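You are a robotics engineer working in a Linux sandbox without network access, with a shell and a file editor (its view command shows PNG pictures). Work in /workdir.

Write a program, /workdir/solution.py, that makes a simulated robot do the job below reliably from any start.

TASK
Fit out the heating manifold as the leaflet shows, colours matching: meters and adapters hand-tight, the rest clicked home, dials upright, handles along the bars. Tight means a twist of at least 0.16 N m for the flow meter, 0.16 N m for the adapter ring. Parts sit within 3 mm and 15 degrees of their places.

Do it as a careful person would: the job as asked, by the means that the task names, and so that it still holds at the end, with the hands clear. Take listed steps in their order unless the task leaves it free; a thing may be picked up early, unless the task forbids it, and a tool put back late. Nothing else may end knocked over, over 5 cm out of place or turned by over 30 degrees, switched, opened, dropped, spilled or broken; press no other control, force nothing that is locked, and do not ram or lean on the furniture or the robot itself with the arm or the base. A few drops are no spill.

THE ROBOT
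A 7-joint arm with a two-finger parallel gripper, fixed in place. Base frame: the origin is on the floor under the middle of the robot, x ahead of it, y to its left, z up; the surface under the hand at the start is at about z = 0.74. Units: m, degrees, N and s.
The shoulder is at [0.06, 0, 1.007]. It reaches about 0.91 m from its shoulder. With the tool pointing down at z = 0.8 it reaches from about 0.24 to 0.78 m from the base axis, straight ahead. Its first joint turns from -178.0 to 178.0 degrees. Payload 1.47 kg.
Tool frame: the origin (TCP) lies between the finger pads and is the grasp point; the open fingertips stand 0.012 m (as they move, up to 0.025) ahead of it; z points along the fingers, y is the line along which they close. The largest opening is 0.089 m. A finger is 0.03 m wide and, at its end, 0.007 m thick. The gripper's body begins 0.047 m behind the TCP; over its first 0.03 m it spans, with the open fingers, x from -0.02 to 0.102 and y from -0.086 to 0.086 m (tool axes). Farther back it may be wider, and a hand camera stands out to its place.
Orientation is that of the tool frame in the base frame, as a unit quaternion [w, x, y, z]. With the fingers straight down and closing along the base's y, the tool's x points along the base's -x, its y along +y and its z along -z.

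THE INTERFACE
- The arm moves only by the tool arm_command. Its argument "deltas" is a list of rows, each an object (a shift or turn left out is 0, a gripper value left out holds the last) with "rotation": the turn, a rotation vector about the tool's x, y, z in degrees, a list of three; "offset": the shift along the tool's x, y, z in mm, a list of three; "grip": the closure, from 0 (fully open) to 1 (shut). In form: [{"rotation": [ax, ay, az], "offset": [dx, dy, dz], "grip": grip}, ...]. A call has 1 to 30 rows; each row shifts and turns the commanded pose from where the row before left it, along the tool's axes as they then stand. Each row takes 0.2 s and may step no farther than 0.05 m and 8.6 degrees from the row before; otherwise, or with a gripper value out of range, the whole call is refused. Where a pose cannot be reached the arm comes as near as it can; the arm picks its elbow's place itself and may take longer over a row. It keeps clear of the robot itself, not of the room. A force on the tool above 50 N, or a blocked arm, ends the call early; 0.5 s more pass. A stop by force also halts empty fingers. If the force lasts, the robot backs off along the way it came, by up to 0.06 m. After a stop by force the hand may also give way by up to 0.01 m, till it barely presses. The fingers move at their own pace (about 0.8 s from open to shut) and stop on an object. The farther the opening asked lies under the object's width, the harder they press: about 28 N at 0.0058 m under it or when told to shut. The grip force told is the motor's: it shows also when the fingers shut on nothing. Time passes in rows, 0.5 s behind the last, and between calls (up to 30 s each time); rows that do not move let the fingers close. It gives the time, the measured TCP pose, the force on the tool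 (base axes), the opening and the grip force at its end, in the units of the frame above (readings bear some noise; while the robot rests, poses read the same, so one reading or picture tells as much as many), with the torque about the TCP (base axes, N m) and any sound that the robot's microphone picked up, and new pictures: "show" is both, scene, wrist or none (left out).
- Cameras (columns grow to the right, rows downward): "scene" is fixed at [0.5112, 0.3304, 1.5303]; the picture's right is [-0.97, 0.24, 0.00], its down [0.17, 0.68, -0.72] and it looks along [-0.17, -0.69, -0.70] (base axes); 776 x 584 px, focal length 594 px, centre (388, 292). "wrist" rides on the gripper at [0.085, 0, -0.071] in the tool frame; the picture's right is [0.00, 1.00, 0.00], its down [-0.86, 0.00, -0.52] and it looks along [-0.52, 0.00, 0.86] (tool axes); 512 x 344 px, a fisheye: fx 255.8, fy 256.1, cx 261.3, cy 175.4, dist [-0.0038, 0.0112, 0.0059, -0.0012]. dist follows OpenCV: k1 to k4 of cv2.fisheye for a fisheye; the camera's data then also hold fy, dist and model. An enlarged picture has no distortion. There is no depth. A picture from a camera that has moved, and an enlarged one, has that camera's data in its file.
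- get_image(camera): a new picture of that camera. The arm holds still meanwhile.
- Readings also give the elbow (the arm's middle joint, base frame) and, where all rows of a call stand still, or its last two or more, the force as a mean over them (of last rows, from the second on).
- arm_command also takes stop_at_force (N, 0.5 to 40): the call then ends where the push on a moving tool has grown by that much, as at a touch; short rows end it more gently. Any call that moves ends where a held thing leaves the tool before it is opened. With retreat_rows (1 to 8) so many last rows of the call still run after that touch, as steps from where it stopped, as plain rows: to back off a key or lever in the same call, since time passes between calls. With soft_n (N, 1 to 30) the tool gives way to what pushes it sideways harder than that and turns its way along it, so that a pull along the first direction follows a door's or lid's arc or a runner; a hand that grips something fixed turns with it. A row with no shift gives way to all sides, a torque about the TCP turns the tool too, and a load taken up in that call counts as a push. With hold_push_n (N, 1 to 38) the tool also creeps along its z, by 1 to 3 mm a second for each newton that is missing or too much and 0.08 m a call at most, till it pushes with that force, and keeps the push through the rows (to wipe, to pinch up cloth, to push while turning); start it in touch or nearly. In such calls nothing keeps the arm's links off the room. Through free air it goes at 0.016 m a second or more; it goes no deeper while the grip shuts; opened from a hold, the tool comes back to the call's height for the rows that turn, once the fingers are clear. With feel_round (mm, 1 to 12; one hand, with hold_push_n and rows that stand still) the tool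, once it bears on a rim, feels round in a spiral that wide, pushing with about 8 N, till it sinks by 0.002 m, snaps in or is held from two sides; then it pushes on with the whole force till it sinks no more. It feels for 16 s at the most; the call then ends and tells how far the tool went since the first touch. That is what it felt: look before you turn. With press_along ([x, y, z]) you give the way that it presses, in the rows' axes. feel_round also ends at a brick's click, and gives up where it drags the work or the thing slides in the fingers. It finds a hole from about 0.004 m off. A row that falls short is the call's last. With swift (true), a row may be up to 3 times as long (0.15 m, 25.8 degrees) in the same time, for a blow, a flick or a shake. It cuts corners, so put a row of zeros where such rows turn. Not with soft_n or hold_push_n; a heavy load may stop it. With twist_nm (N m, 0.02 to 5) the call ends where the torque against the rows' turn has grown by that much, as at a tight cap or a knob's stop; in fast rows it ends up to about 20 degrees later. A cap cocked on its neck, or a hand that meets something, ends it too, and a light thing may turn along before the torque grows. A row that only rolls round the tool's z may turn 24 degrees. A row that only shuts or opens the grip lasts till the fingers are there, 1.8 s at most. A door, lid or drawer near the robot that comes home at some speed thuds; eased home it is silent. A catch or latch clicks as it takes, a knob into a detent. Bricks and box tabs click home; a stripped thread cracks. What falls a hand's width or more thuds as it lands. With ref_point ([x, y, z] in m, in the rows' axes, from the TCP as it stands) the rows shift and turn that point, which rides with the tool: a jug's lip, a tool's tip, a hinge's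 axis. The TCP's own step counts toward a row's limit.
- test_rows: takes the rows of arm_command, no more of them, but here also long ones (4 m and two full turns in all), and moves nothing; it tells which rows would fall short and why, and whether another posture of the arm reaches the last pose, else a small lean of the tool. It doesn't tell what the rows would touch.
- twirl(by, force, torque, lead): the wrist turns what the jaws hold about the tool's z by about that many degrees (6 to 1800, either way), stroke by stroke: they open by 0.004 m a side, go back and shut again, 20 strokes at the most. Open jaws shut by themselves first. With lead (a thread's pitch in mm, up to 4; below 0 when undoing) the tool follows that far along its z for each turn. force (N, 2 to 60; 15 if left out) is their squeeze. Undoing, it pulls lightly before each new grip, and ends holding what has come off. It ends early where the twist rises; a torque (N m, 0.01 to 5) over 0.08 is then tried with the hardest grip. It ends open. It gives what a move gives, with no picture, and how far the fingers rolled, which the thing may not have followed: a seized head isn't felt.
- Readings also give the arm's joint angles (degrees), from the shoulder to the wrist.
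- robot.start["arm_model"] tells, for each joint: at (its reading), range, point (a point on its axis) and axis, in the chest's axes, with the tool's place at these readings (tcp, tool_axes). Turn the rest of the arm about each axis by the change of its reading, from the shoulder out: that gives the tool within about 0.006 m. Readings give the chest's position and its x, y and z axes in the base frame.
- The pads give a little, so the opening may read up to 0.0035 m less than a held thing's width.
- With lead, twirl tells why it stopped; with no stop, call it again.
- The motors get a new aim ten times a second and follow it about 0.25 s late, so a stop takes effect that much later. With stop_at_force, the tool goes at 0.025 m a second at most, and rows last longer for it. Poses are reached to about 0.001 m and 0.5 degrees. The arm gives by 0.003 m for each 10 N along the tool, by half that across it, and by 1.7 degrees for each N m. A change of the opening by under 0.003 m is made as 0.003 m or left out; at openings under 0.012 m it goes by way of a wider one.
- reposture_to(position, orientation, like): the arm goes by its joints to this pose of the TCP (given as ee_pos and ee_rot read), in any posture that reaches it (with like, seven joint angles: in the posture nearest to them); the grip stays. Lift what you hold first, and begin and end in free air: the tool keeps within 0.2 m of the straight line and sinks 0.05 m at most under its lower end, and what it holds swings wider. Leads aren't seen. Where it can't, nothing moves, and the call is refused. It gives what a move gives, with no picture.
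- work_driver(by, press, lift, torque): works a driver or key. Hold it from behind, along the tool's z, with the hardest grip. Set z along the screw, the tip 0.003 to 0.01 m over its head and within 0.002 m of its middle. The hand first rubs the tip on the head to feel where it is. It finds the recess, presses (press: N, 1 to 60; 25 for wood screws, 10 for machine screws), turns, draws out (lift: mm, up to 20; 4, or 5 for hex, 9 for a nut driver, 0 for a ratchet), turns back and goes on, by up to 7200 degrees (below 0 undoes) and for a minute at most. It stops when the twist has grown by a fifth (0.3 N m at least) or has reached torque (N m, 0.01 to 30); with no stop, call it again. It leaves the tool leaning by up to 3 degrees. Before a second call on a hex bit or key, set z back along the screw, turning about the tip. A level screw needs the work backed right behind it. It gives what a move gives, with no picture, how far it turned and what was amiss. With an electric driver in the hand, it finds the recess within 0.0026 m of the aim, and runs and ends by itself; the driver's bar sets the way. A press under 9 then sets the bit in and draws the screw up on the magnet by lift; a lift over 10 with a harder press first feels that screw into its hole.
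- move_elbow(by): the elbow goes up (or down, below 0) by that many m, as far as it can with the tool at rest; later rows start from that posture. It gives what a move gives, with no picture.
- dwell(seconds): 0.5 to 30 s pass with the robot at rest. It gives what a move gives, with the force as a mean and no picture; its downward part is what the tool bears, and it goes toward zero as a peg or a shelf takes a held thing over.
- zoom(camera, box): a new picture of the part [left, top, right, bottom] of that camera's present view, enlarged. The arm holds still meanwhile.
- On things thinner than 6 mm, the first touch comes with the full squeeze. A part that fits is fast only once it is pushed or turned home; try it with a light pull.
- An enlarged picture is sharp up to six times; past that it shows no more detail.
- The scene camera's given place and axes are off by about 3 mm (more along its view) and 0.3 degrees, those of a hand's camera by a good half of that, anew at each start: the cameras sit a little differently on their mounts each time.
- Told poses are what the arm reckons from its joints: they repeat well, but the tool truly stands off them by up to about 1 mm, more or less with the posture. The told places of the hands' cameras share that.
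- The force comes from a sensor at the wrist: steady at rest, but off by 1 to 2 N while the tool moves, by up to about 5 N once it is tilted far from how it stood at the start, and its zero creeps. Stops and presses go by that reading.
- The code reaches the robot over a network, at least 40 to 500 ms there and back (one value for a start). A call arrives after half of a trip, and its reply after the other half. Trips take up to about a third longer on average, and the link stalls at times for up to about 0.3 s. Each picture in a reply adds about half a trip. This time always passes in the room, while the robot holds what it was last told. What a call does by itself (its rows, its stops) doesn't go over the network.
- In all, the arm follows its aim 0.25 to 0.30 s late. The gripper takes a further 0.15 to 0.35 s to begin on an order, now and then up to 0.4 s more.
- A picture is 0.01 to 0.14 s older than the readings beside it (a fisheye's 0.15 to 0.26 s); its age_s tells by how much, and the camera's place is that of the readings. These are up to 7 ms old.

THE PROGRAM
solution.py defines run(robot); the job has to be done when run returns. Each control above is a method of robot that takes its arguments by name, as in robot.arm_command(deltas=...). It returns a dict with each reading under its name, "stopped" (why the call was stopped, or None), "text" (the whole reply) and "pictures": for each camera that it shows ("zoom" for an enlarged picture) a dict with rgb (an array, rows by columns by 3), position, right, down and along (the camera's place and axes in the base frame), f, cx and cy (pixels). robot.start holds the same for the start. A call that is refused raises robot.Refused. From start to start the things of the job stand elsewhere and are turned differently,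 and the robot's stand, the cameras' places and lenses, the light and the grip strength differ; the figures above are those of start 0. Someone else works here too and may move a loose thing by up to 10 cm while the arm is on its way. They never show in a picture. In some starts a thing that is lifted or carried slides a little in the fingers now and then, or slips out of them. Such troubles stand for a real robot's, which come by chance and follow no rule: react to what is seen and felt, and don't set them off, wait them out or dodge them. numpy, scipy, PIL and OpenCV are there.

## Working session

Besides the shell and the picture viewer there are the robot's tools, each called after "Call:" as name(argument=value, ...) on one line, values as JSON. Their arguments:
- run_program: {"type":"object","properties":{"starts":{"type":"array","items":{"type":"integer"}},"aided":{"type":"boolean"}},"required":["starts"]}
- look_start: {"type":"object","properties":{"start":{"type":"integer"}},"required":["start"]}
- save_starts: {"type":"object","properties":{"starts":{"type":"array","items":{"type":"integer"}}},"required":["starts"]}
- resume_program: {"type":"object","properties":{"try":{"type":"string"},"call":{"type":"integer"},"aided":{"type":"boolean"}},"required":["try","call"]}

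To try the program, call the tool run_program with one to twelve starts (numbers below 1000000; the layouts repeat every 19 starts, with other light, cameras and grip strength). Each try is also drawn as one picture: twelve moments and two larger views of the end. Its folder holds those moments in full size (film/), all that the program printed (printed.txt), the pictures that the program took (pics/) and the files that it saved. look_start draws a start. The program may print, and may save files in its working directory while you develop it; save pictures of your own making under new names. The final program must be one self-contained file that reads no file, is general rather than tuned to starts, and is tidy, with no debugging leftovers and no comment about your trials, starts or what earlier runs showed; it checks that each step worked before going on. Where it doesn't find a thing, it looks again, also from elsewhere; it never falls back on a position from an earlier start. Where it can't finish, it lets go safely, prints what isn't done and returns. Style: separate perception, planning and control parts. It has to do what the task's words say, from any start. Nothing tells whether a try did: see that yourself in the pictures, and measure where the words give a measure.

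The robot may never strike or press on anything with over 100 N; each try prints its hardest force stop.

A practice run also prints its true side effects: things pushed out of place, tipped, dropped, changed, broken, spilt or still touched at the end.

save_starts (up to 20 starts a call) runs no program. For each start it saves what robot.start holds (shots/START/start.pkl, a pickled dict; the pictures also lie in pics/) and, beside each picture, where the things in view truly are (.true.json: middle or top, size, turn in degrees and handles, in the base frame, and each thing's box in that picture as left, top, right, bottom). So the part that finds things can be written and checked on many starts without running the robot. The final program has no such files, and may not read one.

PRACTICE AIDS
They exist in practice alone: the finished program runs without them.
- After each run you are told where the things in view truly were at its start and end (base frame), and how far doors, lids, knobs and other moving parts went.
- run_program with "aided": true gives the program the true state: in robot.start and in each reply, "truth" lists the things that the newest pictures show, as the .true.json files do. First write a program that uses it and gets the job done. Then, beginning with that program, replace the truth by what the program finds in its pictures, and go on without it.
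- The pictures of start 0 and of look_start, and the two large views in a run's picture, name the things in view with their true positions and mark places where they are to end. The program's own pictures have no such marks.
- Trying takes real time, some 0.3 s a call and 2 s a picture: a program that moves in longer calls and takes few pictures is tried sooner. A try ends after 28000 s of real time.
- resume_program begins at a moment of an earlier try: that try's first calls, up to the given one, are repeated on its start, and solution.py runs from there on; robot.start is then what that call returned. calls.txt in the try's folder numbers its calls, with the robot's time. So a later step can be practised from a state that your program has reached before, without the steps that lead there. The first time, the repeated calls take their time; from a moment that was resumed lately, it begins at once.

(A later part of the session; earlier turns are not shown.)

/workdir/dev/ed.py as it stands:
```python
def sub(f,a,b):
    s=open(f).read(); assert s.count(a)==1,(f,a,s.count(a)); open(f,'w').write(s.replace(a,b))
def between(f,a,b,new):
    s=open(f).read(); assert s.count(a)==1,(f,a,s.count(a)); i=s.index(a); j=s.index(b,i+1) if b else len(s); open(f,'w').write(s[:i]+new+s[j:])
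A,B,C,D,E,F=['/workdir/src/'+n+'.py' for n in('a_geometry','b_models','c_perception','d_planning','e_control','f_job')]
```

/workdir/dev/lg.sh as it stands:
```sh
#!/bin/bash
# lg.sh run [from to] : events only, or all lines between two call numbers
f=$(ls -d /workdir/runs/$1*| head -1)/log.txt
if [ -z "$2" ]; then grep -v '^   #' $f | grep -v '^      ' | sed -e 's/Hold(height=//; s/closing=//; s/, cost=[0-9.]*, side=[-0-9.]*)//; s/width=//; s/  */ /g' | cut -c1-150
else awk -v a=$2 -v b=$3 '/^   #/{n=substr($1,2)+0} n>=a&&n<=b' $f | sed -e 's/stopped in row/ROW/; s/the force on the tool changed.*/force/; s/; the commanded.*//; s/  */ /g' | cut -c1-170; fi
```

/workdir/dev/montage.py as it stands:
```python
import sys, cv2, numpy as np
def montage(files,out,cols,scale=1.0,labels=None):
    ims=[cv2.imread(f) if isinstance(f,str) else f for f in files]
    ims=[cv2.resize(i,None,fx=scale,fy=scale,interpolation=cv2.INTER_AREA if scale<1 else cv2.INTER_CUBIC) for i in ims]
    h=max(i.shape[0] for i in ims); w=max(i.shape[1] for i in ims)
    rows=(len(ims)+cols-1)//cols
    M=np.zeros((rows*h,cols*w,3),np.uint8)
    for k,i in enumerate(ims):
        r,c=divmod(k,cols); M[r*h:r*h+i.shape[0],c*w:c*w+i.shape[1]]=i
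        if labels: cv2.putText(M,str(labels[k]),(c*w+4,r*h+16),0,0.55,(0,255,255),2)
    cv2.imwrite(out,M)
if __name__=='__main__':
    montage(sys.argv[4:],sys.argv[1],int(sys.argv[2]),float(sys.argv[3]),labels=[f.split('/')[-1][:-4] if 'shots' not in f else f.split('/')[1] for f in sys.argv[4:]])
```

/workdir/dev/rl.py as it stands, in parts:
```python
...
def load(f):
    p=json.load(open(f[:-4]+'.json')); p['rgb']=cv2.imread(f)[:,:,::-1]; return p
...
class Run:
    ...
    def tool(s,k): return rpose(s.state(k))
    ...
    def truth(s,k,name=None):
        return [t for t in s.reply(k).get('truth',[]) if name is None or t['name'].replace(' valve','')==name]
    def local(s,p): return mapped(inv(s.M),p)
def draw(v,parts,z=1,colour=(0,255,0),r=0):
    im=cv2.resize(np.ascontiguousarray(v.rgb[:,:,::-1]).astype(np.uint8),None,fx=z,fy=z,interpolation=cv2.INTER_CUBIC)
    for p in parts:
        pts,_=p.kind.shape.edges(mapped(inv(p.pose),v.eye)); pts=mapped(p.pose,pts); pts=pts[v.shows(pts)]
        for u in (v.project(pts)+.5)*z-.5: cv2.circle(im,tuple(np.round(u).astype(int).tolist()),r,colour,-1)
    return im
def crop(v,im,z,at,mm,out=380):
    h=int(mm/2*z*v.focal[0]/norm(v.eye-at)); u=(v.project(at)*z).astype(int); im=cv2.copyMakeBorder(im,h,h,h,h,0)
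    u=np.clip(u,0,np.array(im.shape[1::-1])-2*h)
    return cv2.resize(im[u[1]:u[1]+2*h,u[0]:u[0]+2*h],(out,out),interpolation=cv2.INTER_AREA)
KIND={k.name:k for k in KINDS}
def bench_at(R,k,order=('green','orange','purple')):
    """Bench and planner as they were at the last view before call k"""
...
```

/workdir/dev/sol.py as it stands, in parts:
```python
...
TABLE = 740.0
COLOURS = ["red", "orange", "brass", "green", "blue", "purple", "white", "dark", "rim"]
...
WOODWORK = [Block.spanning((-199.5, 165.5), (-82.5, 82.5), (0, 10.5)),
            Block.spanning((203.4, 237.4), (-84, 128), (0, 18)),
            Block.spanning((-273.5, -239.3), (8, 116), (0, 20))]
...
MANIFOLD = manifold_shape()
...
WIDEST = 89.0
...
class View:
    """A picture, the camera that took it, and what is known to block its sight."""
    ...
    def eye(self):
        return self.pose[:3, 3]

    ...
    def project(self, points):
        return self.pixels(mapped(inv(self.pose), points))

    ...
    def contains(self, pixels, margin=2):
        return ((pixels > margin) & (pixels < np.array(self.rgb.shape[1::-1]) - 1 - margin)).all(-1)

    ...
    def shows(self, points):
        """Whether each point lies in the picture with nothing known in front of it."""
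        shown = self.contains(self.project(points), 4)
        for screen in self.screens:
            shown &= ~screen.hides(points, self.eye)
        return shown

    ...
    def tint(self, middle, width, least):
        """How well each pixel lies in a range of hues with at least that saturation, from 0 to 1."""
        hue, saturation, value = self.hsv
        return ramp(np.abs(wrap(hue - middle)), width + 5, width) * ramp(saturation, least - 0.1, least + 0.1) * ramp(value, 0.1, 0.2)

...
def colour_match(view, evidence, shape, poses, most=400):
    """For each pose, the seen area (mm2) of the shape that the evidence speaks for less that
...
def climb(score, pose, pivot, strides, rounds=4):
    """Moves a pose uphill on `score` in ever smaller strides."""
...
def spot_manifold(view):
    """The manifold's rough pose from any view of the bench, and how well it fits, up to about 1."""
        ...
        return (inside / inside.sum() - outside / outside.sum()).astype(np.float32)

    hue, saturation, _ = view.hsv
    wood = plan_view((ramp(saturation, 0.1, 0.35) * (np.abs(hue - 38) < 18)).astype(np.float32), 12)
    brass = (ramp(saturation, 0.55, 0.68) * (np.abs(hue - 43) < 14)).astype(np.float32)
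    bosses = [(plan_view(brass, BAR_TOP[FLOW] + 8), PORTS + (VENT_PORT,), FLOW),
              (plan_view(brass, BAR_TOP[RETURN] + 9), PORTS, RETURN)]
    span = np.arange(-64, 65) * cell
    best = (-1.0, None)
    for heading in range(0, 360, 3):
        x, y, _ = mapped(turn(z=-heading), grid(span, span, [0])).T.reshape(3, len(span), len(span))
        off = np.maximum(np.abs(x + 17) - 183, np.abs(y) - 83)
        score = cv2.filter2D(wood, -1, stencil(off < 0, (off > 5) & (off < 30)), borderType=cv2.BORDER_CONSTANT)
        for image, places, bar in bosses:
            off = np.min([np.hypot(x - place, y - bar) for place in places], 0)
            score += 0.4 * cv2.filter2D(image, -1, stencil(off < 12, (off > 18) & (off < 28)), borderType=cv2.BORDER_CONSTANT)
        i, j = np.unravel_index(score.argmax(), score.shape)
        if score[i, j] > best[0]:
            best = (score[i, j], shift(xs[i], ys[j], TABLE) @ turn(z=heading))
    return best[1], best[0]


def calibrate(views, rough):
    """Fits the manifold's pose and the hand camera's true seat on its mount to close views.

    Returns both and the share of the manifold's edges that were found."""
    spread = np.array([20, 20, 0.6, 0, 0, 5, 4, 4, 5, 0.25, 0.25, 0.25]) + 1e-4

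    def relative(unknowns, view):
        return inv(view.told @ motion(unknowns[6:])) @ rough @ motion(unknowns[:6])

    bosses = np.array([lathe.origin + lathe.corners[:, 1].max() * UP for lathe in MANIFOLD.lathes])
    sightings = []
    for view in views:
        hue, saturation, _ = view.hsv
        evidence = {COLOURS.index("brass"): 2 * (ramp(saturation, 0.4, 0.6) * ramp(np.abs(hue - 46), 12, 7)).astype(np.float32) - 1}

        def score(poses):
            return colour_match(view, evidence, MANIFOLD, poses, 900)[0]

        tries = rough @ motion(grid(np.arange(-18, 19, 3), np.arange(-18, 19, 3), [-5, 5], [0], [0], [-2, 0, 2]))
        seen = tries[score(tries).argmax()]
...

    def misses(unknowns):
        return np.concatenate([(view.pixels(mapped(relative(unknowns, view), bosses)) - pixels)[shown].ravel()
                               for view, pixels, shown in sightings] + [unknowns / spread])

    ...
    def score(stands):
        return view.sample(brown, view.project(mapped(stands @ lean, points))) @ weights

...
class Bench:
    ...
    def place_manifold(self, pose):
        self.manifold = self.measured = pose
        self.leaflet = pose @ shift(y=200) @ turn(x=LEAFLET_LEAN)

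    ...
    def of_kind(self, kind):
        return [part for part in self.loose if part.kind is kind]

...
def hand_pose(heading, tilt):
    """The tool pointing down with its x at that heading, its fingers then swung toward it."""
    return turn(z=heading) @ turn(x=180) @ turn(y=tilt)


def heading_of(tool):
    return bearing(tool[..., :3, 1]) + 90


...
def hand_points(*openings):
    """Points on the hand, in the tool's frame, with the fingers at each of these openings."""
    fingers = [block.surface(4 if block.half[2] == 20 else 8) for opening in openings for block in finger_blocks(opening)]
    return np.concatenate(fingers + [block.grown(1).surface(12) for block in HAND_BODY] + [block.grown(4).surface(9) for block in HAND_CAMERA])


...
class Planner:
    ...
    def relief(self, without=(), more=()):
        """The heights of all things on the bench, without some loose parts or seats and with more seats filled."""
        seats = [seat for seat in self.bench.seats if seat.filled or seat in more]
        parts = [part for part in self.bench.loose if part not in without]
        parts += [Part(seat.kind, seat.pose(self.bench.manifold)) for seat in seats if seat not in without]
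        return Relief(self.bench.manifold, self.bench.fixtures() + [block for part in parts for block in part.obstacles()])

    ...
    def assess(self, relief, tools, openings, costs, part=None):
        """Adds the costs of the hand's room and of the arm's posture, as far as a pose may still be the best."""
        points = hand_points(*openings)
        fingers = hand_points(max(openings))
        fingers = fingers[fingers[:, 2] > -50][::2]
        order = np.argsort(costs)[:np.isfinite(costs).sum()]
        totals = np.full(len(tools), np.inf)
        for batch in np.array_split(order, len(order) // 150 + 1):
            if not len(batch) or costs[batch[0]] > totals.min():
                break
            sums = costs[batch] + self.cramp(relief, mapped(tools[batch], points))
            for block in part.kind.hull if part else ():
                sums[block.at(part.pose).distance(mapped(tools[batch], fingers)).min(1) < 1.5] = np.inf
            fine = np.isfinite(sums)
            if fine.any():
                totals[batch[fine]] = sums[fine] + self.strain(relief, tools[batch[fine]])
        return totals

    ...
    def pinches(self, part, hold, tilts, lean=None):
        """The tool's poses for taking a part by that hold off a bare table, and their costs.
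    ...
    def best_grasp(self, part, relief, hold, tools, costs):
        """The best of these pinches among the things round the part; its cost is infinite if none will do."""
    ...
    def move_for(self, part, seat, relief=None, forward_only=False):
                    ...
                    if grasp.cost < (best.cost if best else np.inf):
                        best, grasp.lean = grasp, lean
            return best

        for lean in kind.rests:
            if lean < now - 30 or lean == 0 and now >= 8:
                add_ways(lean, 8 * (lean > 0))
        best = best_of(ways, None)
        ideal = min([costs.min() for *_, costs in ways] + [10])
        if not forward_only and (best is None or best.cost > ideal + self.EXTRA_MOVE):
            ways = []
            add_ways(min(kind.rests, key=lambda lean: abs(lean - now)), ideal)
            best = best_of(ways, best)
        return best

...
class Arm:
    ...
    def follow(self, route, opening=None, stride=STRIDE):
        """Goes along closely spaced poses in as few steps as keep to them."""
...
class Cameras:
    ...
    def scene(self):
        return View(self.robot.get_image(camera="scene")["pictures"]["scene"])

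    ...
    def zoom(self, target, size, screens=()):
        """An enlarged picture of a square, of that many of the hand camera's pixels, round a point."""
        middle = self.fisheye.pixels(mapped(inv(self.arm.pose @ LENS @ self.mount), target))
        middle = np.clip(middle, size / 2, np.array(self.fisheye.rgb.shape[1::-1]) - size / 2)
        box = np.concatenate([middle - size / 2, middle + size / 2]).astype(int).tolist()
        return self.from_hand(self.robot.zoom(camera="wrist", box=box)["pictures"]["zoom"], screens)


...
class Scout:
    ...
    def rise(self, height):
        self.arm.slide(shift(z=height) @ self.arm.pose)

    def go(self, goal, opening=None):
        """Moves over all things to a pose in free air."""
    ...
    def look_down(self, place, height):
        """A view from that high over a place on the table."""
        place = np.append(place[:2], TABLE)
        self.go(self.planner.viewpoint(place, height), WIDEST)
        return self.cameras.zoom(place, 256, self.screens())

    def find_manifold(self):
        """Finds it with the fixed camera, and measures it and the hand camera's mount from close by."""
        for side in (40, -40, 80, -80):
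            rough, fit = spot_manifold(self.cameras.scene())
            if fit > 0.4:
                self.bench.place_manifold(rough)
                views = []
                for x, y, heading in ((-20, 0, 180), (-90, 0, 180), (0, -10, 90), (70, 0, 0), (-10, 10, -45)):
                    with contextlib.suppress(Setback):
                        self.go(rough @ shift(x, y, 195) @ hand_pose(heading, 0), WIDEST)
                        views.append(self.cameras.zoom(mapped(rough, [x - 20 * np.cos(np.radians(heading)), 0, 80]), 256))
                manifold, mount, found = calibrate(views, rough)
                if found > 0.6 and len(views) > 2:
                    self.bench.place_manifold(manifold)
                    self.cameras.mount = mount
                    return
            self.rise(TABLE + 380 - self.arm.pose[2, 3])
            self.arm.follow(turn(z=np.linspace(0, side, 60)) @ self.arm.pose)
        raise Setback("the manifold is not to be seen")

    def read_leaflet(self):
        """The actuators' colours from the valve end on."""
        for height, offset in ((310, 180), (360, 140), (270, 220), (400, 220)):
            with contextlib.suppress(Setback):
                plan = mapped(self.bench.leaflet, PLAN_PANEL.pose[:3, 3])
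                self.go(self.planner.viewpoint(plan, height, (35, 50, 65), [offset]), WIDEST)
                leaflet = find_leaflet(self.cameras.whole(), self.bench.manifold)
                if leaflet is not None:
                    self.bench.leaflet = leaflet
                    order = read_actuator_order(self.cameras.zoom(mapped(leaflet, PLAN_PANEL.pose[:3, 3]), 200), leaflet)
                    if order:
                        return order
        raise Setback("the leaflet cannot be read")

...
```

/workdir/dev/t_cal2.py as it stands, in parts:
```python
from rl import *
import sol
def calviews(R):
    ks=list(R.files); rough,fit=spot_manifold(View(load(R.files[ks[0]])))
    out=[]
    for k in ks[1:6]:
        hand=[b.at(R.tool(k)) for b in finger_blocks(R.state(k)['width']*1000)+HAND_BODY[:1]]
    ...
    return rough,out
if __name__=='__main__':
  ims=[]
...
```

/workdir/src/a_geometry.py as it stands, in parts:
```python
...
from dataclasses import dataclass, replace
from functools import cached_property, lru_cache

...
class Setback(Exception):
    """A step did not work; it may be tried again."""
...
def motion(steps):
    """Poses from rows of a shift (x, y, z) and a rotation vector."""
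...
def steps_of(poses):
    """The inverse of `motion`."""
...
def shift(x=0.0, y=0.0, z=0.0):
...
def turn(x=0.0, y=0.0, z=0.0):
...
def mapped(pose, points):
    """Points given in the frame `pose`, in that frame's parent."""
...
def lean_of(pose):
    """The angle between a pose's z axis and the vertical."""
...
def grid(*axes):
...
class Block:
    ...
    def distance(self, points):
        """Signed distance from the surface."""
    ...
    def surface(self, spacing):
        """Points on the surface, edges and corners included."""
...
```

View /workdir/view/m.png

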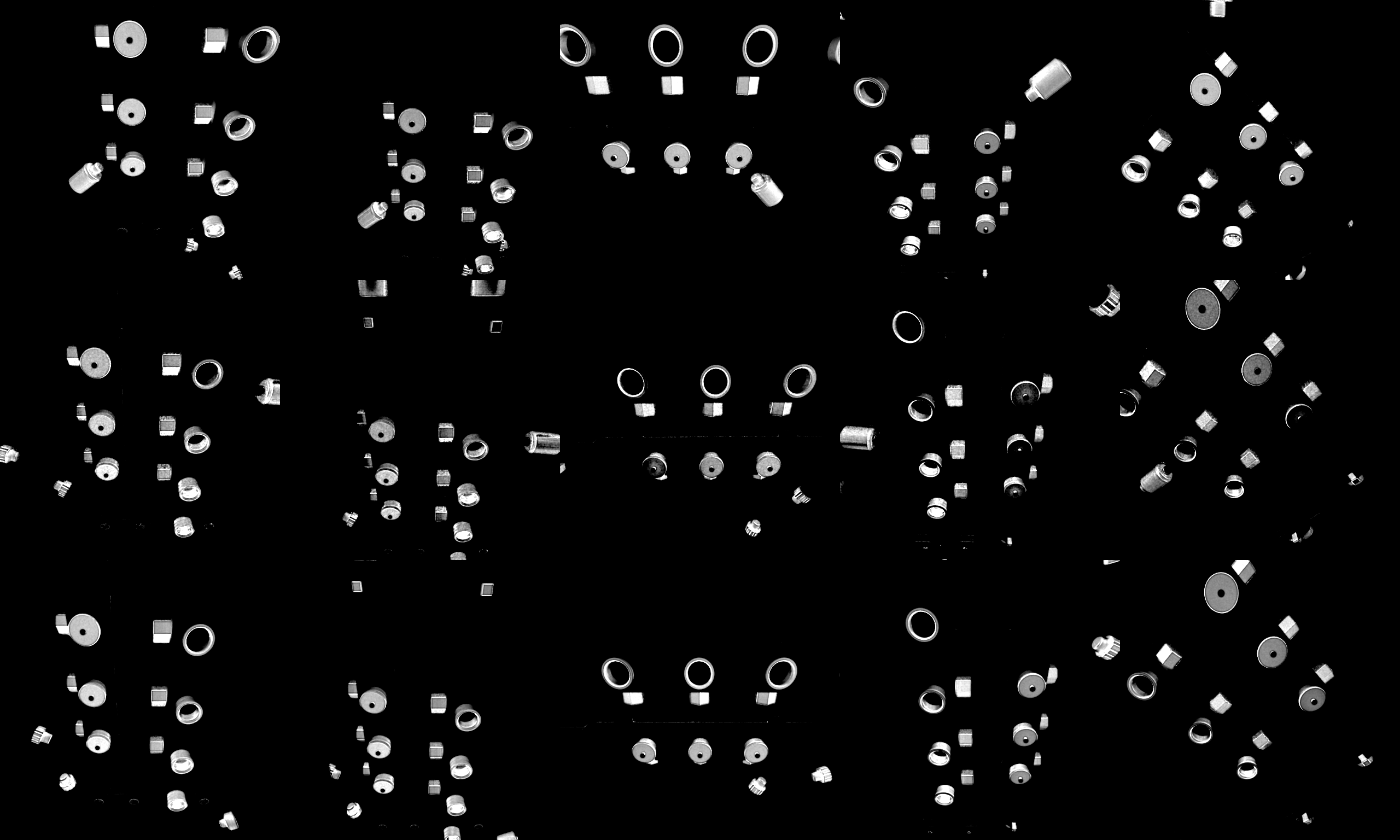

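```bash
cd /workdir/dev; python3 - <<'E'
from rl import *
ims=[]
for n in ('019_start29','019_start36'):
    R=Run(n); v=View(load(R.files[1])); rough,fit=spot_manifold(v); im=v.rgb[:,:,::-1].astype(np.uint8).copy()
    for u in v.project(mapped(rough,WOODWORK[0].surface(8))): cv2.circle(im,tuple(u.astype(int).tolist()),0,(0,255,0))
    c=v.project(rough[:3,3]).astype(int); im=cv2.copyMakeBorder(im,200,200,200,200,0)[c[1]+40:c[1]+360,c[0]+40:c[0]+360]
    ims.append(cv2.resize(im,(640,640)))
cv2.imwrite('/workdir/view/m.png',np.hstack(ims))
E
```

```text
(no output)
```

View /workdir/view/m.png

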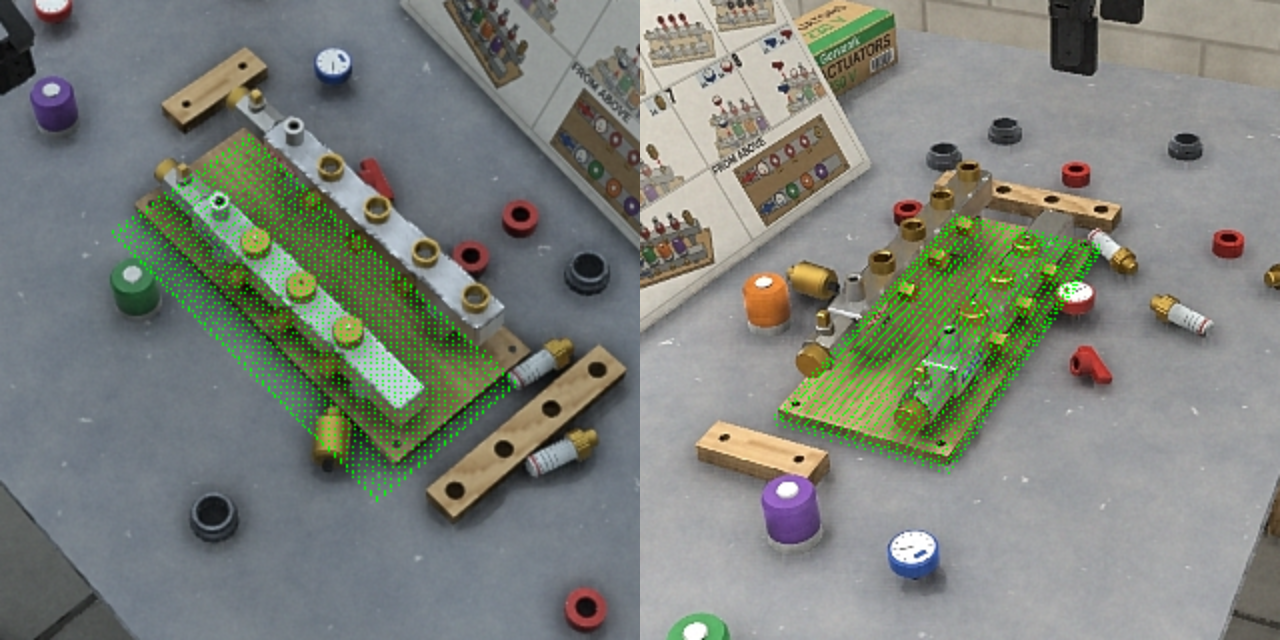

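```bash
cd /workdir/dev; python3 - <<'E'
from ed import *
between(C,'''    sightings = []
    for view in views:''','''    def misses(unknowns):''','''    def score(view, poses):
        return colour_match(view, {COLOURS.index("brass"): brass[view]}, MANIFOLD, poses, 400)[0]

    brass = {view: 2 * view.tint(48, 13, 0.52) - 1 for view in views}
    tries = rough @ motion(grid(np.arange(-36, 37, 4), np.arange(-36, 37, 4), [0], [0], [0], [-4, -2, 0, 2, 4]))
    nearer = tries[sum(score(view, tries) for view in views).argmax()]
    sightings = []
    for view in views:
        pixels = view.project(mapped(climb(partial(score, view), nearer, nearer, [2, 2, 4, 0, 0, 1], 3), bosses))
        sightings.append((view, pixels, view.contains(pixels)))

''')
sub(A,'cached_property, lru_cache','cached_property, lru_cache, partial')
sub(C,'''        i, j = np.unravel_index(score.argmax(), score.shape)
        if score[i, j] > best[0]:
            best = (score[i, j], shift(xs[i], ys[j], TABLE) @ turn(z=heading))
''','''        i, j = np.unravel_index(score.argmax(), score.shape)
        pose = shift(xs[i], ys[j], TABLE) @ turn(z=heading)
        faces_robot = inv(pose)[1, 3] < 0
        if faces_robot and score[i, j] > best[0]:
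            best = (score[i, j], pose)
''')
sub(C,'best = (-1.0, None)\n    for heading','best = (-1.0, np.eye(4))\n    for heading')
between(F,'    def find_manifold','    def read_leaflet','''    def measure_manifold(self, rough):
        """Measures its pose and the hand camera's mount from close by."""
        self.bench.place_manifold(rough)
        rough, _ = spot_manifold(self.look_down(rough[:3, 3], 420, hidden=False))
        self.bench.place_manifold(rough)
        views = []
        for x, y, heading in ((-20, 0, 180), (-90, 0, 180), (0, -10, 90), (70, 0, 0), (-10, 10, -45)):
            with contextlib.suppress(Setback):
                self.go(rough @ shift(x, y, 195) @ hand_pose(heading, 0), WIDEST)
                views.append(self.cameras.zoom(mapped(rough, [x - 20 * np.cos(np.radians(heading)), 0, 80]), 256))
        if len(views) < 3:
            raise Setback("the manifold cannot be looked at")
        manifold, mount, found = calibrate(views, rough)
        if found < 0.6:
            raise Setback("the manifold is not where it seemed to be")
        self.bench.place_manifold(manifold)
        self.cameras.mount = mount

    def find_manifold(self):
        """Looks for it with the fixed camera, and again with the arm swung out of the way."""
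        for side in (40, -40, 80, -80):
            rough, fit = spot_manifold(self.cameras.scene())
            if fit > 0.3:
                with contextlib.suppress(Setback):
                    return self.measure_manifold(rough)
            self.rise(TABLE + 380 - self.arm.pose[2, 3])
            self.arm.follow(turn(z=np.linspace(0, side, 60)) @ self.arm.pose)
        raise Setback("the manifold is not to be seen")

''')
sub(F,', 420, hidden=False))',', 420))')
E
python3 -c "import build"; cat > t_cal3.py <<'E'
from t_cal2 import *
import time
for d in sorted(glob.glob('/workdir/runs/019_*'))+sorted(glob.glob('/workdir/runs/018_start1[0-7]')):
    n=os.path.basename(d); R=Run(n); rough,views=calviews(R); t=time.time()
    M,m,f=calibrate(views,rough); ev=[e for e in R.L['events'] if e[0]=='view']
    msg=''
    if ev:
        ks=[k for k in R.files if k<=ev[0][1]][-6:]
        for k in (ks[0],ks[3]):
            v=View(load(R.files[k])); r,fit=spot_manifold(v); msg+=' %s %.2f'%(steps_of(inv(M)@r)[[0,1,5]].round(),fit)
    print(n,steps_of(inv(M)@rough)[[0,1,5]].round(),'%.2f'%f,steps_of(inv(M)@R.M)[:3],steps_of(m)[:3],msg,flush=True)
E
python3 t_cal3.py
```

```text
019_start18 [ 0. -2. -0.] 0.88 [-0.  0.  0.] [-0.4 -0.4  1.6]  [ 0. -2. -0.] 0.57 [  0. -30.  -0.] 0.70
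019_start20 [1. 3. 0.] 0.88 [-0.  0. -0.] [ 0.1 -1.1  1. ]  [ 1. -5.  0.] 0.58 [  1. -33.   0.] 0.73
019_start21 [ 4. -1. -0.] 0.85 [0. 0. 0.] [ 1.1 -1.1  1.6]  [ 0. -5. -0.] 0.48 [  0. -33.  -0.] 0.70
019_start22 [-1. -7.  0.] 0.86 [-0. -0.  0.] [0.8 0.1 0.2]  [-1. -3.  0.] 0.52 [ -1. -31.   0.] 0.68
019_start23 [-2.  7. -0.] 0.88 [ 0.  0. -0.] [ 0.1 -0.3  2.7]  [ 2. -5. -0.] 0.54 [  2. -29.  -0.] 0.73
019_start24 [ 6.  3. -0.] 0.90 [ 0. -0. -0.] [-1.3 -2.9 -4. ]  [ 2. -5. -0.] 0.60 [  6. -33.  -0.] 0.73
019_start25 [-8. -0. -0.] 0.84 [-0. -0.  0.] [-1.2  0.1  2. ]  [-0. -4. -0.] 0.58 [ -0. -32.  -0.] 0.74
019_start26 [-3. -5.  0.] 0.89 [ 0.  0. -0.] [-1.9 -0.6 -0.3]  [ 5. -1.  0.] 0.58 [1. 3. 0.] 0.72
019_start27 [-10.  -9.   0.] 0.82 [ 0. -0.  0.] [ 1.2 -2.7  3.1]  [-2. -1.  0.] 0.53 [  2. -33.   0.] 0.73
019_start28 [-10.  -0.  -0.] 0.86 [ 0. -0. -0.] [0.5 1.  0.9]  [ 2. -0. -0.] 0.55 [ -2. -32.  -0.] 0.73
019_start29 [ 22. -38.  -0.] 0.91 [ 21.9 -37.5  -0. ] [1.1 0.4 1.9] 
019_start36 [-10.  -5.   0.] 0.87 [ 0.1 -0.1 -0. ] [ 0.4 -0.4  2.9]  [ 2. -1.  0.] 0.53 [  2. -29.   0.] 0.69
018_start10 [-6. -0. -0.] 0.89 [-0. -0.  0.] [ 0.6 -0.7 -1.4]  [ 2. -4. -0.] 0.57 [  2. -32.  -0.] 0.78
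018_start11 [-10.  -5.  -0.] 0.86 [-0.  0. -0.] [-0.4 -0.7 -0.6]  [ 2. -1. -0.] 0.52 [-2. -1. -0.] 0.70
018_start12 [ 2. -9. -0.] 0.86 [-0. -0. -0.] [ 0.9  0.6 -1.1]  [-2. -1. -0.] 0.51 [  2. -33.  -0.] 0.71
018_start13 [-7.  2.  0.] 0.84 [-0. -0. -0.] [ 1.2 -1.4 -2.5]  [ 1. -6.  0.] 0.57 [  5. -34.   0.] 0.75
018_start14 [ 2. -9.  0.] 0.89 [-0. -0. -0.] [-0.1 -1.   1.4]  [ 2. -1.  0.] 0.58 [ -2. -29.   0.] 0.69
018_start15 [4. 3. 0.] 0.82 [-0. -0. -0.] [ 1.9  0.6 -2.3]  [ 4. -1.  0.] 0.50 [ -0. -29.   0.] 0.69
018_start16 [-2. -9. -0.] 0.88 [0. 0. 0.] [ 1.5 -0.1 -3.6]  [ 2. -1. -0.] 0.48 [  2. -33.  -0.] 0.70
018_start17 [-7. -1.  0.] 0.86 [-0.  0. -0.] [ 1.  -0.4  1.7] 
```

```bash
cd /workdir/dev; python3 - <<'E'
from ed import *
sub(C,'np.arange(-36, 37, 4), np.arange(-36, 37, 4)','np.arange(-40, 41, 4), np.arange(-56, 57, 4)')
sub(F,'''        rough, _ = spot_manifold(self.look_down(rough[:3, 3], 420))
        self.bench.place_manifold(rough)
''','')
E
python3 -c "import build"; python3 - <<'E'
from t_cal2 import *
for n in ('019_start29','019_start36','019_start27'):
    R=Run(n); rough,views=calviews(R); M,m,f=calibrate(views,rough); print(n,'%.2f'%f,steps_of(inv(M)@R.M)[:3])
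E
./lg.sh 019_start21 | awk '/call 830/{c=1} c' | sed -n '1,400p' | grep -A42 'SEAT red handle' | head -64 | cut -c1-140
```

```text
019_start29 0.91 [ 21.9 -37.5  -0. ]
019_start36 0.87 [ 0.1 -0.1 -0. ]
019_start27 0.82 [ 0. -0.  0.]
SEAT red handle on the flow bar at -165 mm call 1029 t 2117.2
 sight red handle [-130.5 137.8 9.3] lean 108 m0.73 moved 0.9 TRUE-est [ 1.2 0.9 -0.4] tilt 108 yaw 69.0(est 69)
 inhand first [ 0.6 0.1 0. -0. 0. 0. ] m0.55 lean 108 TRUE-est [ 0.6 0.5 -0.3] tilt 108 yaw 69.0(est 69) call 1038
 took 21, 52, 'x', dip=7 tilt 0 lean 108 cost 11.5 open 68 call 1038
SETBACK stopped in row 5: the held thing left the tool call 1040
SEAT red handle on the flow bar at -165 mm call 1045 t 2147.6
 sight red handle [-136.5 161. 13.8] lean 180 m0.69 moved 0.4 
SETBACK the fingers did not close on the red handle call 1053
SEAT red handle on the flow bar at -165 mm call 1058 t 2175.7
 sight red handle [-136.4 160.7 13.8] lean 180 m0.50 moved 0.2 
SETBACK the fingers did not close on the red handle call 1066
SEAT red handle on the flow bar at -165 mm call 1071 t 2207.9
 sight red handle [-135.8 160.7 13.8] lean 180 m0.56 moved 0.5 
 sight red handle [-136.1 160.4 13.8] lean 180 m0.59 moved 0.4 
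 inhand first [-0.1 0. 0.1 -0. -0. 0.2] m0.59 lean 180 TRUE-est [0.2 0.7 0.2] tilt 180 yaw 62.0(est 62) call 1082
 took 21, 52, 'x', dip=7 tilt 4 lean 180 cost 13.5 open 68 call 1082
 inhand m1.00 lean 180 TRUE-est [1.1 0.8 0.1] tilt 180 yaw 14.0(est 15) call 1086
 sight red handle [-295.1 -105.4 13.8] lean 180 m0.67 moved 0.2 TRUE-est [1.1 0.5 0.1] tilt 180 yaw 14.0(est 15)
SETBACK the fingers did not close on the red handle call 1100
SEAT red handle on the flow bar at -165 mm call 1105 t 2284.3
 sight red handle [-294.9 -105.7 13.8] lean 180 m0.54 moved 2.0 
 sight red handle [-295. -105.4 13.8] lean 180 m0.61 moved 0.3 
 inhand first [ 0.1 0.3 0. 0. -0.1 -0.1] m0.48 lean 180 TRUE-est [-0.4 0.6 0.1] tilt 180 yaw 15.0(est 15) call 1118
 took 21, 52, 'x', dip=7 tilt 0 lean 180 cost 13.5 open 68 call 1118
 inhand m1.00 lean 180 TRUE-est [-0.5 0.7 0.4] tilt 180 yaw 15.0(est 15) call 1122
 sight red handle [-295.4 -105.2 13.8] lean 180 m0.56 moved 0.7 TRUE-est [0.3 0.4 0.1] tilt 180 yaw 15.0(est 16)
 inhand first [ 0.1 0. 0. 0. -0. 0.1] m0.53 lean 180 TRUE-est [0.3 0.3 0.1] tilt 180 yaw 15.0(est 16) call 1136
 took 21, 52, 'x', dip=7 tilt 0 lean 180 cost 13.5 open 68 call 1136
 inhand m1.00 lean 180 TRUE-est [ 0.7 0.8 -0.1] tilt 180 yaw 14.0(est 15) call 1140
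 sight red handle [-295.4 -105.8 13.8] lean 180 m0.61 moved 0.3 TRUE-est [0.4 0.9 0.1] tilt 180 yaw 14.0(est 15)
 inhand first [ 0.2 0.2 0. 0. -0. 0. ] m0.49 lean 180 TRUE-est [-0. 0.5 0.1] tilt 180 yaw 14.0(est 15) call 1154
 took 21, 52, 'x', dip=7 tilt 0 lean 180 cost 13.5 open 68 call 1154
 inhand m1.00 lean 180 TRUE-est [0.2 0.5 0.1] tilt 180 yaw 14.0(est 15) call 1158
 sight red handle [-294.3 -104.9 13.8] lean 180 m0.60 moved 0.2 TRUE-est [ 0.3 -0. 0.1] tilt 180 yaw 14.0(est 15)
 inhand first [-0.3 -0. 0. -0. -0. 0.1] m0.56 lean 180 TRUE-est [ 0.6 -0. 0.1] tilt 180 yaw 14.0(est 15) call 1172
 took 21, 52, 'x', dip=7 tilt 0 lean 180 cost 13.5 open 68 call 1172
 inhand m1.00 lean 179 TRUE-est [0.4 0.3 0.2] tilt 179 yaw 14.0(est 15) call 1176
 sight red handle [-294.7 -105.1 13.8] lean 180 m0.54 moved 0.3 
 inhand first [-0.5 0.5 -0. -0. -0. 0.2] m0.52 lean 180 TRUE-est [0.9 0.2 0.1] tilt 179 yaw 14.0(est 15) call 1190
 took 21, 52, 'x', dip=7 tilt 0 lean 180 cost 13.5 open 68 call 1190
 inhand m1.00 lean 180 TRUE-est [0.2 0.4 0.1] tilt 179 yaw 14.0(est 15) call 1194
 sight red handle [-294.4 -104.9 13.8] lean 180 m0.56 moved 0.3 TRUE-est [ 0.3 -0. 0.1] tilt 180 yaw 15.0(est 15)
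 inhand first [ 0.2 0.2 0. 0. -0.1 0. ] m0.49 lean 180 TRUE-est [ 0.1 -0. 0.1] tilt 180 yaw 15.0(est 15) call 1208
 took 21, 52, 'x', dip=7 tilt 0 lean 180 cost 13.5 open 68 call 1208
 inhand m1.00 lean 180 TRUE-est [ 0.1 0.6 -0.5] tilt 180 yaw 15.0(est 15) call 1212
SETBACK the red handle does not come to stand call 1217
SEAT red handle on the flow bar at -165 mm call 1222 t 2522.2
 sight red handle [-295.2 -104.8 13.8] lean 180 m0.61 moved 0.4 
 inhand first [-0.1 0.4 0. -0. -0. 0.2] m0.51 lean 180 TRUE-est [ 0.3 -0.1 0.1] tilt 180 yaw 14.0(est 17) call 1230
 took 21, 52, 'x', dip=7 tilt 0 lean 180 cost 13.5 open 68 call 1230
 inhand m1.00 lean 180 TRUE-est [-0.2 0.3 -0.1] tilt 179 yaw 12.0(est 15) call 1234
 sight red handle [-294.5 -105.3 13.8] lean 180 m0.57 moved 0.0 
 inhand first [ 0.2 0.3 0. -0. -0. 0.2] m0.52 lean 180 TRUE-est [0.2 0.6 0.1] tilt 180 yaw 12.0(est 14) call 1248
 took 21, 52, 'x', dip=7 tilt 0 lean 180 cost 13.5 open 68 call 1248
 inhand m1.00 lean 180 TRUE-est [-0.5 1. 0.2] tilt 180 yaw 13.0(est 15) call 1252
 sight red handle [-295.8 -104.2 13.8] lean 180 m0.55 moved 0.5 TRUE-est [0.8 0.4 0.1] tilt 180 yaw 13.0(est 15)
 inhand first [-0. 0.2 0. -0. -0. 0.1] m0.49 lean 180 TRUE-est [-0. 0.6 0.1] tilt 180 yaw 13.0(est 15) call 1266
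 took 21, 52, 'x', dip=7 tilt 0 lean 180 cost 13.5 open 68 call 1266
 inhand m1.00 lean 180 TRUE-est [0.1 0.8 0.5] tilt 180 yaw 14.0(est 15) call 1270
 sight red handle [-295.5 -104.9 13.8] lean 180 m0.61 moved 0.7 
 inhand first [-0.1 0.3 0. -0. -0. 0. ] m0.49 lean 180 TRUE-est [0.4 0.3 0.1] tilt 180 yaw 14.0(est 15) call 1284
 took 21, 52, 'x', dip=7 tilt 0 lean 180 cost 13.5 open 68 call 1284
 inhand m1.00 lean 179 TRUE-est [ 1. 0.8 -0.2] tilt 179 yaw 13.0(est 15) call 1288
 sight red handle [-294.8 -104.6 13.8] lean 180 m0.56 moved 0.3 TRUE-est [-0.2 0.7 0.1] tilt 180 yaw 14.0(est 15)
```

```bash
cd /workdir/dev; ./lg.sh 019_start21 1048 1054 | cut -c1-140; ./lg.sh 019_start21 1097 1100 | cut -c1-140; python3 - <<'E'
from rl import *
R=Run('019_start21')
for k in (1051,1052,1098,1099): print(k,np.degrees(np.arcsin(R.tool(k)[2,0])).round(),heading_of(R.tool(k)).round())
b,P=bench_at(R,1130); part=b.of_kind(KIND['red handle'])[0]; print(R.local(part.middle),lean_of(part.pose))
rel=P.relief([part])
for lean in (0,108,180):
  for hold in part.kind.holds:
    tools,costs=P.pinches(part,hold,P.TILTS,lean)
    if len(tools):
        g=P.best_grasp(part,rel,hold,tools,costs); print(lean,hold,'%.1f %.1f'%(costs.min(),g.cost),'tilt %.0f'%np.degrees(np.arcsin(g.tool[2,0])),mapped(g.carried.pose,hold.point))
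ks=[k for k in R.files if 1045<k<1135]; ims=[]
for k in ks[:6]:
    v=R.view(k); t=R.truth(k,'red handle')
    at=np.array(t[0]['centre'])*1000 if t else part.middle
    if k<1080: at=mapped(R.M,[-136.5,161,13.8])
    ims.append(crop(v,draw(v,[],2),2,at,90,330))
cv2.imwrite('/workdir/view/m.png',np.vstack([np.hstack(ims[:3]),np.hstack((ims[3:]+ims)[:3])]))
E
```

```text
 #1048 zoom
 sight red handle [-136.5 161. 13.8] lean 180 m0.69 moved 0.4 
 #1049 t2159 n=2 g=26 [-136.5 161.3 107.7] F [-0.7 -0.8 -1.2] Mz -0.01 w25.6 j7 -46 
 #1050 t2160 n=2 [-136.8 160.9 107.1] F [-0.6 -0.5 -1.2] Mz -0.01 w25.6 j7 -46 
 #1051 t2165 stop_=5 n=21 [-136.7 160.5 26.9] F [-0.3 -0.7 -1.1] Mz 0.0 w25.6 j7 -46 
 #1052 t2166 n=1 g=0 [-136.6 160.6 28. ] F [-0.4 -0.6 -1. ] Mz 0.0 w20.0 j7 -46 
 #1053 t2168 n=1 g=26 [-136.7 160.5 27. ] F [-0.6 -0.6 -0.8] Mz 0.01 w26.0 j7 -46 
SETBACK the fingers did not close on the red handle call 1053
 #1054 t2170 stop_=12 n=8 [-136.6 160.4 57.1] F [-0.5 -0.8 -1.2] Mz -0.01 w26.0 j7 -46 
 #1097 t2269 n=2 [-294.7 -106.7 106.8] F [-0.1 -0.3 -0.7] Mz -0.01 w25.6 j7 21 
 #1098 t2274 stop_=5 n=20 [-295.6 -105.5 26.5] F [-0.6 -0.5 -1.3] Mz -0.01 w25.6 j7 20 
 #1099 t2275 n=1 g=0 [-295.7 -105.5 26.8] F [-0.7 -0.5 -1.1] Mz -0.01 w20.0 j7 20 
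 #1100 t2277 n=1 g=26 [-295.7 -105.5 26.8] F [-0.7 -0.5 -1.1] Mz -0.01 w26.0 j7 20 
SETBACK the fingers did not close on the red handle call 1100
1051 0.0 61.0
1052 0.0 61.0
1098 -0.0 15.0
1099 -0.0 15.0
[-295.  -105.4   13.8] 179.99999914622634
108 Hold(height=21, width=52, closing='x', dip=7, cost=0.0, side=0.0) 4.2 4.6 tilt 64 [-11.   -0.   18.8]
108 Hold(height=4, width=20, closing='x', dip=9.0, cost=4, side=0.0) 5.2 5.8 tilt 24 [ 4.  -0.  19.5]
180 Hold(height=22, width=10, closing='y', dip=6, cost=0.0, side=0.0) 0.8 1.0 tilt 0 [-0.   0.  21.4]
180 Hold(height=21, width=52, closing='x', dip=7, cost=0.0, side=0.0) 1.0 1.0 tilt 0 [ 0.  -0.  18.8]
180 Hold(height=4, width=20, closing='x', dip=9.0, cost=4, side=0.0) 4.0 4.2 tilt 0 [ 0.  -0.  17.5]
```

View /workdir/view/m.png

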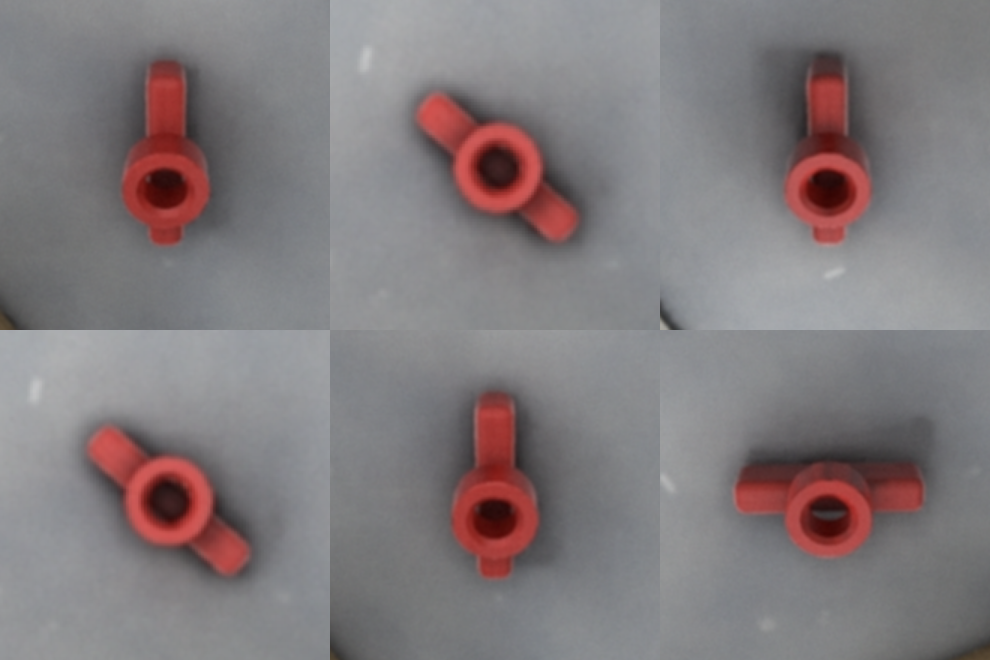

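```bash
cd /workdir/dev; python3 - <<'E'
from ed import *
sub(D,'ideal = min([costs.min() for *_, costs in ways] + [10])','ideal = min((costs.min() for *_, costs in ways), default=10)')
sub(D,'''        fingers = hand_points(max(openings))
        fingers = fingers[fingers[:, 2] > -50][::2]
''','''        shut, spread = (fingers[fingers[:, 2] > -50][::2] for fingers in map(hand_points, sorted(openings)))
''')
sub(D,'''            for block in part.kind.hull if part else ():
                sums[block.at(part.pose).distance(mapped(tools[batch], fingers)).min(1) < 1.5] = np.inf
''','''            for block, (fingers, room) in itertools.product(part.kind.hull if part else (), ((spread, 1.5), (shut, -3.5))):
                sums[block.at(part.pose).distance(mapped(tools[batch], fingers)).min(1) < room] = np.inf
''')
E
python3 -c "import build"; ./lg.sh 019_start36 | grep -E 'SETBACK|FAKE|INSPECT|Trace|Error' | sed -e 's/SETBACK//; s/stopped in row/row/; s/the held thing left the tool.*call/LEFT call/' | awk '{c=$NF; $NF=""; if($0==p){printf " %s",c}else{printf "\n%s%s",$0,c}; p=$0}' | cut -c1-170; echo; cat > t_see.py <<'E'
# t_see.py run:call:x,y,z[:mm] ... crops of the first picture at/after the call that shows the point
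from rl import *
ims=[]
for a in sys.argv[1:]:
    n,k,p,*mm=a.split(':'); R=Run(n); at=mapped(R.M,np.array(p.split(','),float))
    for j in R.files:
        if j>=int(k) and R.calls[j-1][0]=='zoom':
            v=R.view(j)
            if v.contains(v.project(at),40) and v.shows(at[None])[0]:
                im=crop(v,draw(v,[],2),2,at,float(mm[0]) if mm else 170,400); cv2.putText(im,'%s #%d'%(n[4:],j),(5,18),0,0.6,(0,255,0),2); ims.append(im); break
while len(ims)%3: ims.append(0*ims[0])
cv2.imwrite('/workdir/view/m.png',np.vstack([np.hstack(ims[i:i+3]) for i in range(0,len(ims),3)]))
E
./lg.sh 019_start25 | awk '/call 297/{c=1} c' | head -40 | cut -c1-140
```

```text
FAKE SLIP call 70
LEFT call 71
row 9: LEFT call 323
FAKE SLIP call 337
LEFT call 338
INSPECT None call 342
the locking collar does not go onto its seat call 363
INSPECT None call 377
the locking collar does not go onto its seat call 398
INSPECT None call 412
FAKE SLIP call 425
LEFT call 426
INSPECT None call 431
the locking collar has slid in the fingers call 450
INSPECT None call 463
the locking collar does not go onto its seat call 484
INSPECT None call 498
FAKE SLIP call 542
LEFT call 543
FAKE SLIP call 558
LEFT call 559
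the locking collar does not come to stand call 671 783 895
the locking collar does not go onto its seat call 918
INSPECT None call 936
the locking collar does not go onto its seat call 957
INSPECT None call 971
the locking collar does not go onto its seat call 992
row 2: LEFT call 998
INSPECT None call 1003
the locking collar does not go onto its seat call 1028
INSPECT None call 1042
the locking collar does not go onto its seat call 1063
INSPECT None call 1077
the locking collar does not go onto its seat call 1098
INSPECT None call 1112
the locking collar does not go onto its seat call 1133
INSPECT None call 1147
the locking collar does not go onto its seat call 1168
INSPECT None call 1182
the locking collar does not go onto its seat call 1203
INSPECT None call 1221
the locking collar does not go onto its seat call 1242
INSPECT None call 1256
the locking collar does not go onto its seat call 1277
INSPECT None call 1291
row 7: LEFT call 1802
the fingers did not close on the red handle call 1815 1850 1863
the red handle does not come to stand call 1978 2090 2202 2314
the locking collar does not go onto its seat call 2492
INSPECT None call 2507
the locking collar does not go onto its seat call 2528
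INSPECT None call 2542
the locking collar does not go onto its seat call 2563
INSPECT None call 2577
the locking collar does not go onto its seat call 2598
INSPECT None call 2612
the locking collar does not go onto its seat call 2633
INSPECT None call 2647
the locking collar does not go onto its seat call 2668
INSPECT None call 2682
the locking collar does not go onto its seat call 2703
INSPECT None call 2717
the locking collar does not go onto its seat call 2738
INSPECT None call 2752
the locking collar does not go onto its seat call 2773
INSPECT None call 2792
the locking collar does not go onto its seat call 2813
INSPECT None call 2827
the locking collar does not go onto its seat call 2848
INSPECT None call 2862
the locking collar does not go onto its seat call 2883
INSPECT None call 2897
the locking collar does not go onto its seat call 2918
INSPECT None call 2939
the locking collar does not go onto its seat call 2963
INSPECT None call 2981
the locking collar does not go onto its seat call 3002
INSPECT None call 3016
the locking collar does not go onto its seat call 3037
INSPECT None call 3051
the red handle does not come to stand call 3161 3276 3389
something is in the way on the table call 3480
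the fingers did not close on the red handle call 3504
the red handle does not come to stand call 3623 3735 3847

FAKE SLIP call 297
SETBACK the held thing left the tool (practice) call 298
 INSPECT None call 303
SEAT locking collar on the flow bar at -62 mm call 306 t 704.7
 sight locking collar [ -95.5 -129.2 8. ] lean 0 m0.58 moved 0.2 
 inhand first [-0.5 0. -0. -0. -0. 0. ] m0.70 lean 0 TRUE-est [1.9 0.8 1. ] tilt 180 yaw 80.0(est 90) call 314
 took 10, 32, 'across', dip=7 tilt 0 lean None cost -0.6 open 48 call 314
FAKE SLIP call 316
SETBACK the held thing left the tool (practice) call 317
SEAT locking collar on the flow bar at -62 mm call 322 t 744.4
 sight locking collar [ -86.3 -129.6 8. ] lean 0 m0.58 moved 0.5 TRUE-est [2.1 1.3 0. ] tilt 180 yaw 68.0(est 90)
 inhand first [ 0.1 0.5 0.1 -0. -0. -0. ] m0.67 lean 0 TRUE-est [2.1 0.5 0.1] tilt 180 yaw 68.0(est 90) call 330
 took 10, 32, 'across', dip=7 tilt 0 lean None cost -0.6 open 48 call 330
 inhand m1.00 lean 0 TRUE-est [ 2.3 -0.6 -0.4] tilt 180 yaw 28.0(est 50) call 334
 refit [ 0. -0.2 0. ]
 FEEL at 108.1
SETBACK the locking collar does not go onto its seat call 340
 inhand m1.00 lean 0 TRUE-est [ 1.1 1.5 -0.2] tilt 180 yaw 112.0(est 135) call 345
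 INSPECT None call 354
SEAT locking collar on the flow bar at -62 mm call 357 t 831.4
 sight locking collar [-444.7 -135. 8. ] lean 0 m0.58 moved 0.7 TRUE-est [1.6 1. 0. ] tilt 180 yaw 112.0(est 134)
 inhand first [ 0.7 -0.5 0.1 -0. -0. 0. ] m0.66 lean 0 TRUE-est [1.4 0.3 0.1] tilt 180 yaw 112.0(est 134) call 365
 took 10, 32, 'across', dip=7 tilt 0 lean None cost -1.5 open 48 call 365
 inhand SLID [ 1.8 -0.3 1.8 0. -29.8 -0. ] m0.62 lean 30 TRUE-est [ 1.4 -2. 1.9] tilt 180 yaw 37.0(est 63) call 369
SETBACK the locking collar has slid in the fingers call 369
 inhand m1.00 lean 9 TRUE-est [2.3 2.1 1. ] tilt 160 yaw 148.0(est 170) call 374
 INSPECT None call 383
SEAT locking collar on the flow bar at -62 mm call 386 t 898.3
 sight locking collar [-445.1 -135.7 8. ] lean 0 m0.58 moved 0.6 TRUE-est [1. 0.7 0. ] tilt 180 yaw 151.0(est 169)
 inhand first [ 0.3 0.1 0.1 -0. -0. 0. ] m0.67 lean 0 TRUE-est [1.2 0.6 0.1] tilt 180 yaw 151.0(est 169) call 394
 took 10, 32, 'across', dip=7 tilt 0 lean None cost -1.4 open 48 call 394
 inhand SLID [ -1.4 -0.3 7.8 0.1 -27. 0. ] m0.56 lean 27 TRUE-est [0.8 1.6 7.3] tilt 180 yaw 76.0(est 94) call 398
SETBACK the locking collar has slid in the fingers call 398
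 inhand SLID [ 2.8 0.2 -5.9 0. -0.4 0. ] m0.53 lean 2 TRUE-est [2.8 0.9 0.3] tilt 154 yaw 177.0(est -166) call 402
 inhand m1.00 lean 8 TRUE-est [1.3 2.8 1.1] tilt 160 yaw -154.0(est -136) call 405
 INSPECT None call 414
SEAT locking collar on the flow bar at -62 mm call 417 t 968.0
 sight locking collar [-445.8 -135.6 8. ] lean 0 m0.59 moved 0.5 
 inhand first [ 0.3 -0.5 0.1 0. 0. -0. ] m0.63 lean 0 TRUE-est [1.9 1.1 0.1] tilt 180 yaw -151.0(est 90) call 426
 took 10, 32, 'across', dip=7 tilt 0 lean None cost -1.5 open 48 call 426
```

```bash
cd /workdir/dev; python3 - <<'E'
from rl import *
R=Run('019_start25')
for k in (546,549,560,575): print(k,[(R.local(np.array(t['centre'])*1000).round(),t['tilt']) for t in R.truth(k,'locking collar')])
R=Run('019_start24'); print([(R.local(np.array(t['centre'])*1000).round(),t['tilt']) for t in R.truth(676,'adapter ring')])
R=Run('019_start27'); print([(R.local(np.array(t['centre'])*1000).round(),t['tilt']) for t in R.truth(1283,'adapter ring')])
R=Run('019_start36'); print([(R.local(np.array(t['centre'])*1000).round(),t['tilt']) for t in R.truth(1003,'locking collar')])
E
python3 t_see.py 019_start25:322:-86,-129,8:60 019_start25:357:-444,-135,8:60 019_start25:330:-86,-129,8:60 019_start24:676:55,-42,70:120 019_start27:1283:-4,12,21 019_start25:546:62,10,20
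```

```text
546 [(array([  2.,  46., 104.]), 0), (array([187., -10.,  16.]), 90), (array([-571.,  268.,   17.]), 90)]
549 [(array([  2.,  46., 104.]), 0), (array([187., -10.,  16.]), 90), (array([-571.,  268.,   17.]), 90)]
560 [(array([  2.,  46., 104.]), 0), (array([187., -10.,  16.]), 90), (array([-571.,  268.,   17.]), 90)]
575 [(array([  2.,  46., 104.]), 0), (array([187., -10.,  16.]), 90), (array([-571.,  268.,   17.]), 90)]
[(array([-62., -45.,  62.]), 0), (array([ 55., -42.,  69.]), 23), (array([ -0., -45.,  62.]), 0)]
[(array([-62., -45.,  62.]), 0), (array([-4., 12., 21.]), 180), (array([ -0., -45.,  62.]), 0)]
[]
```

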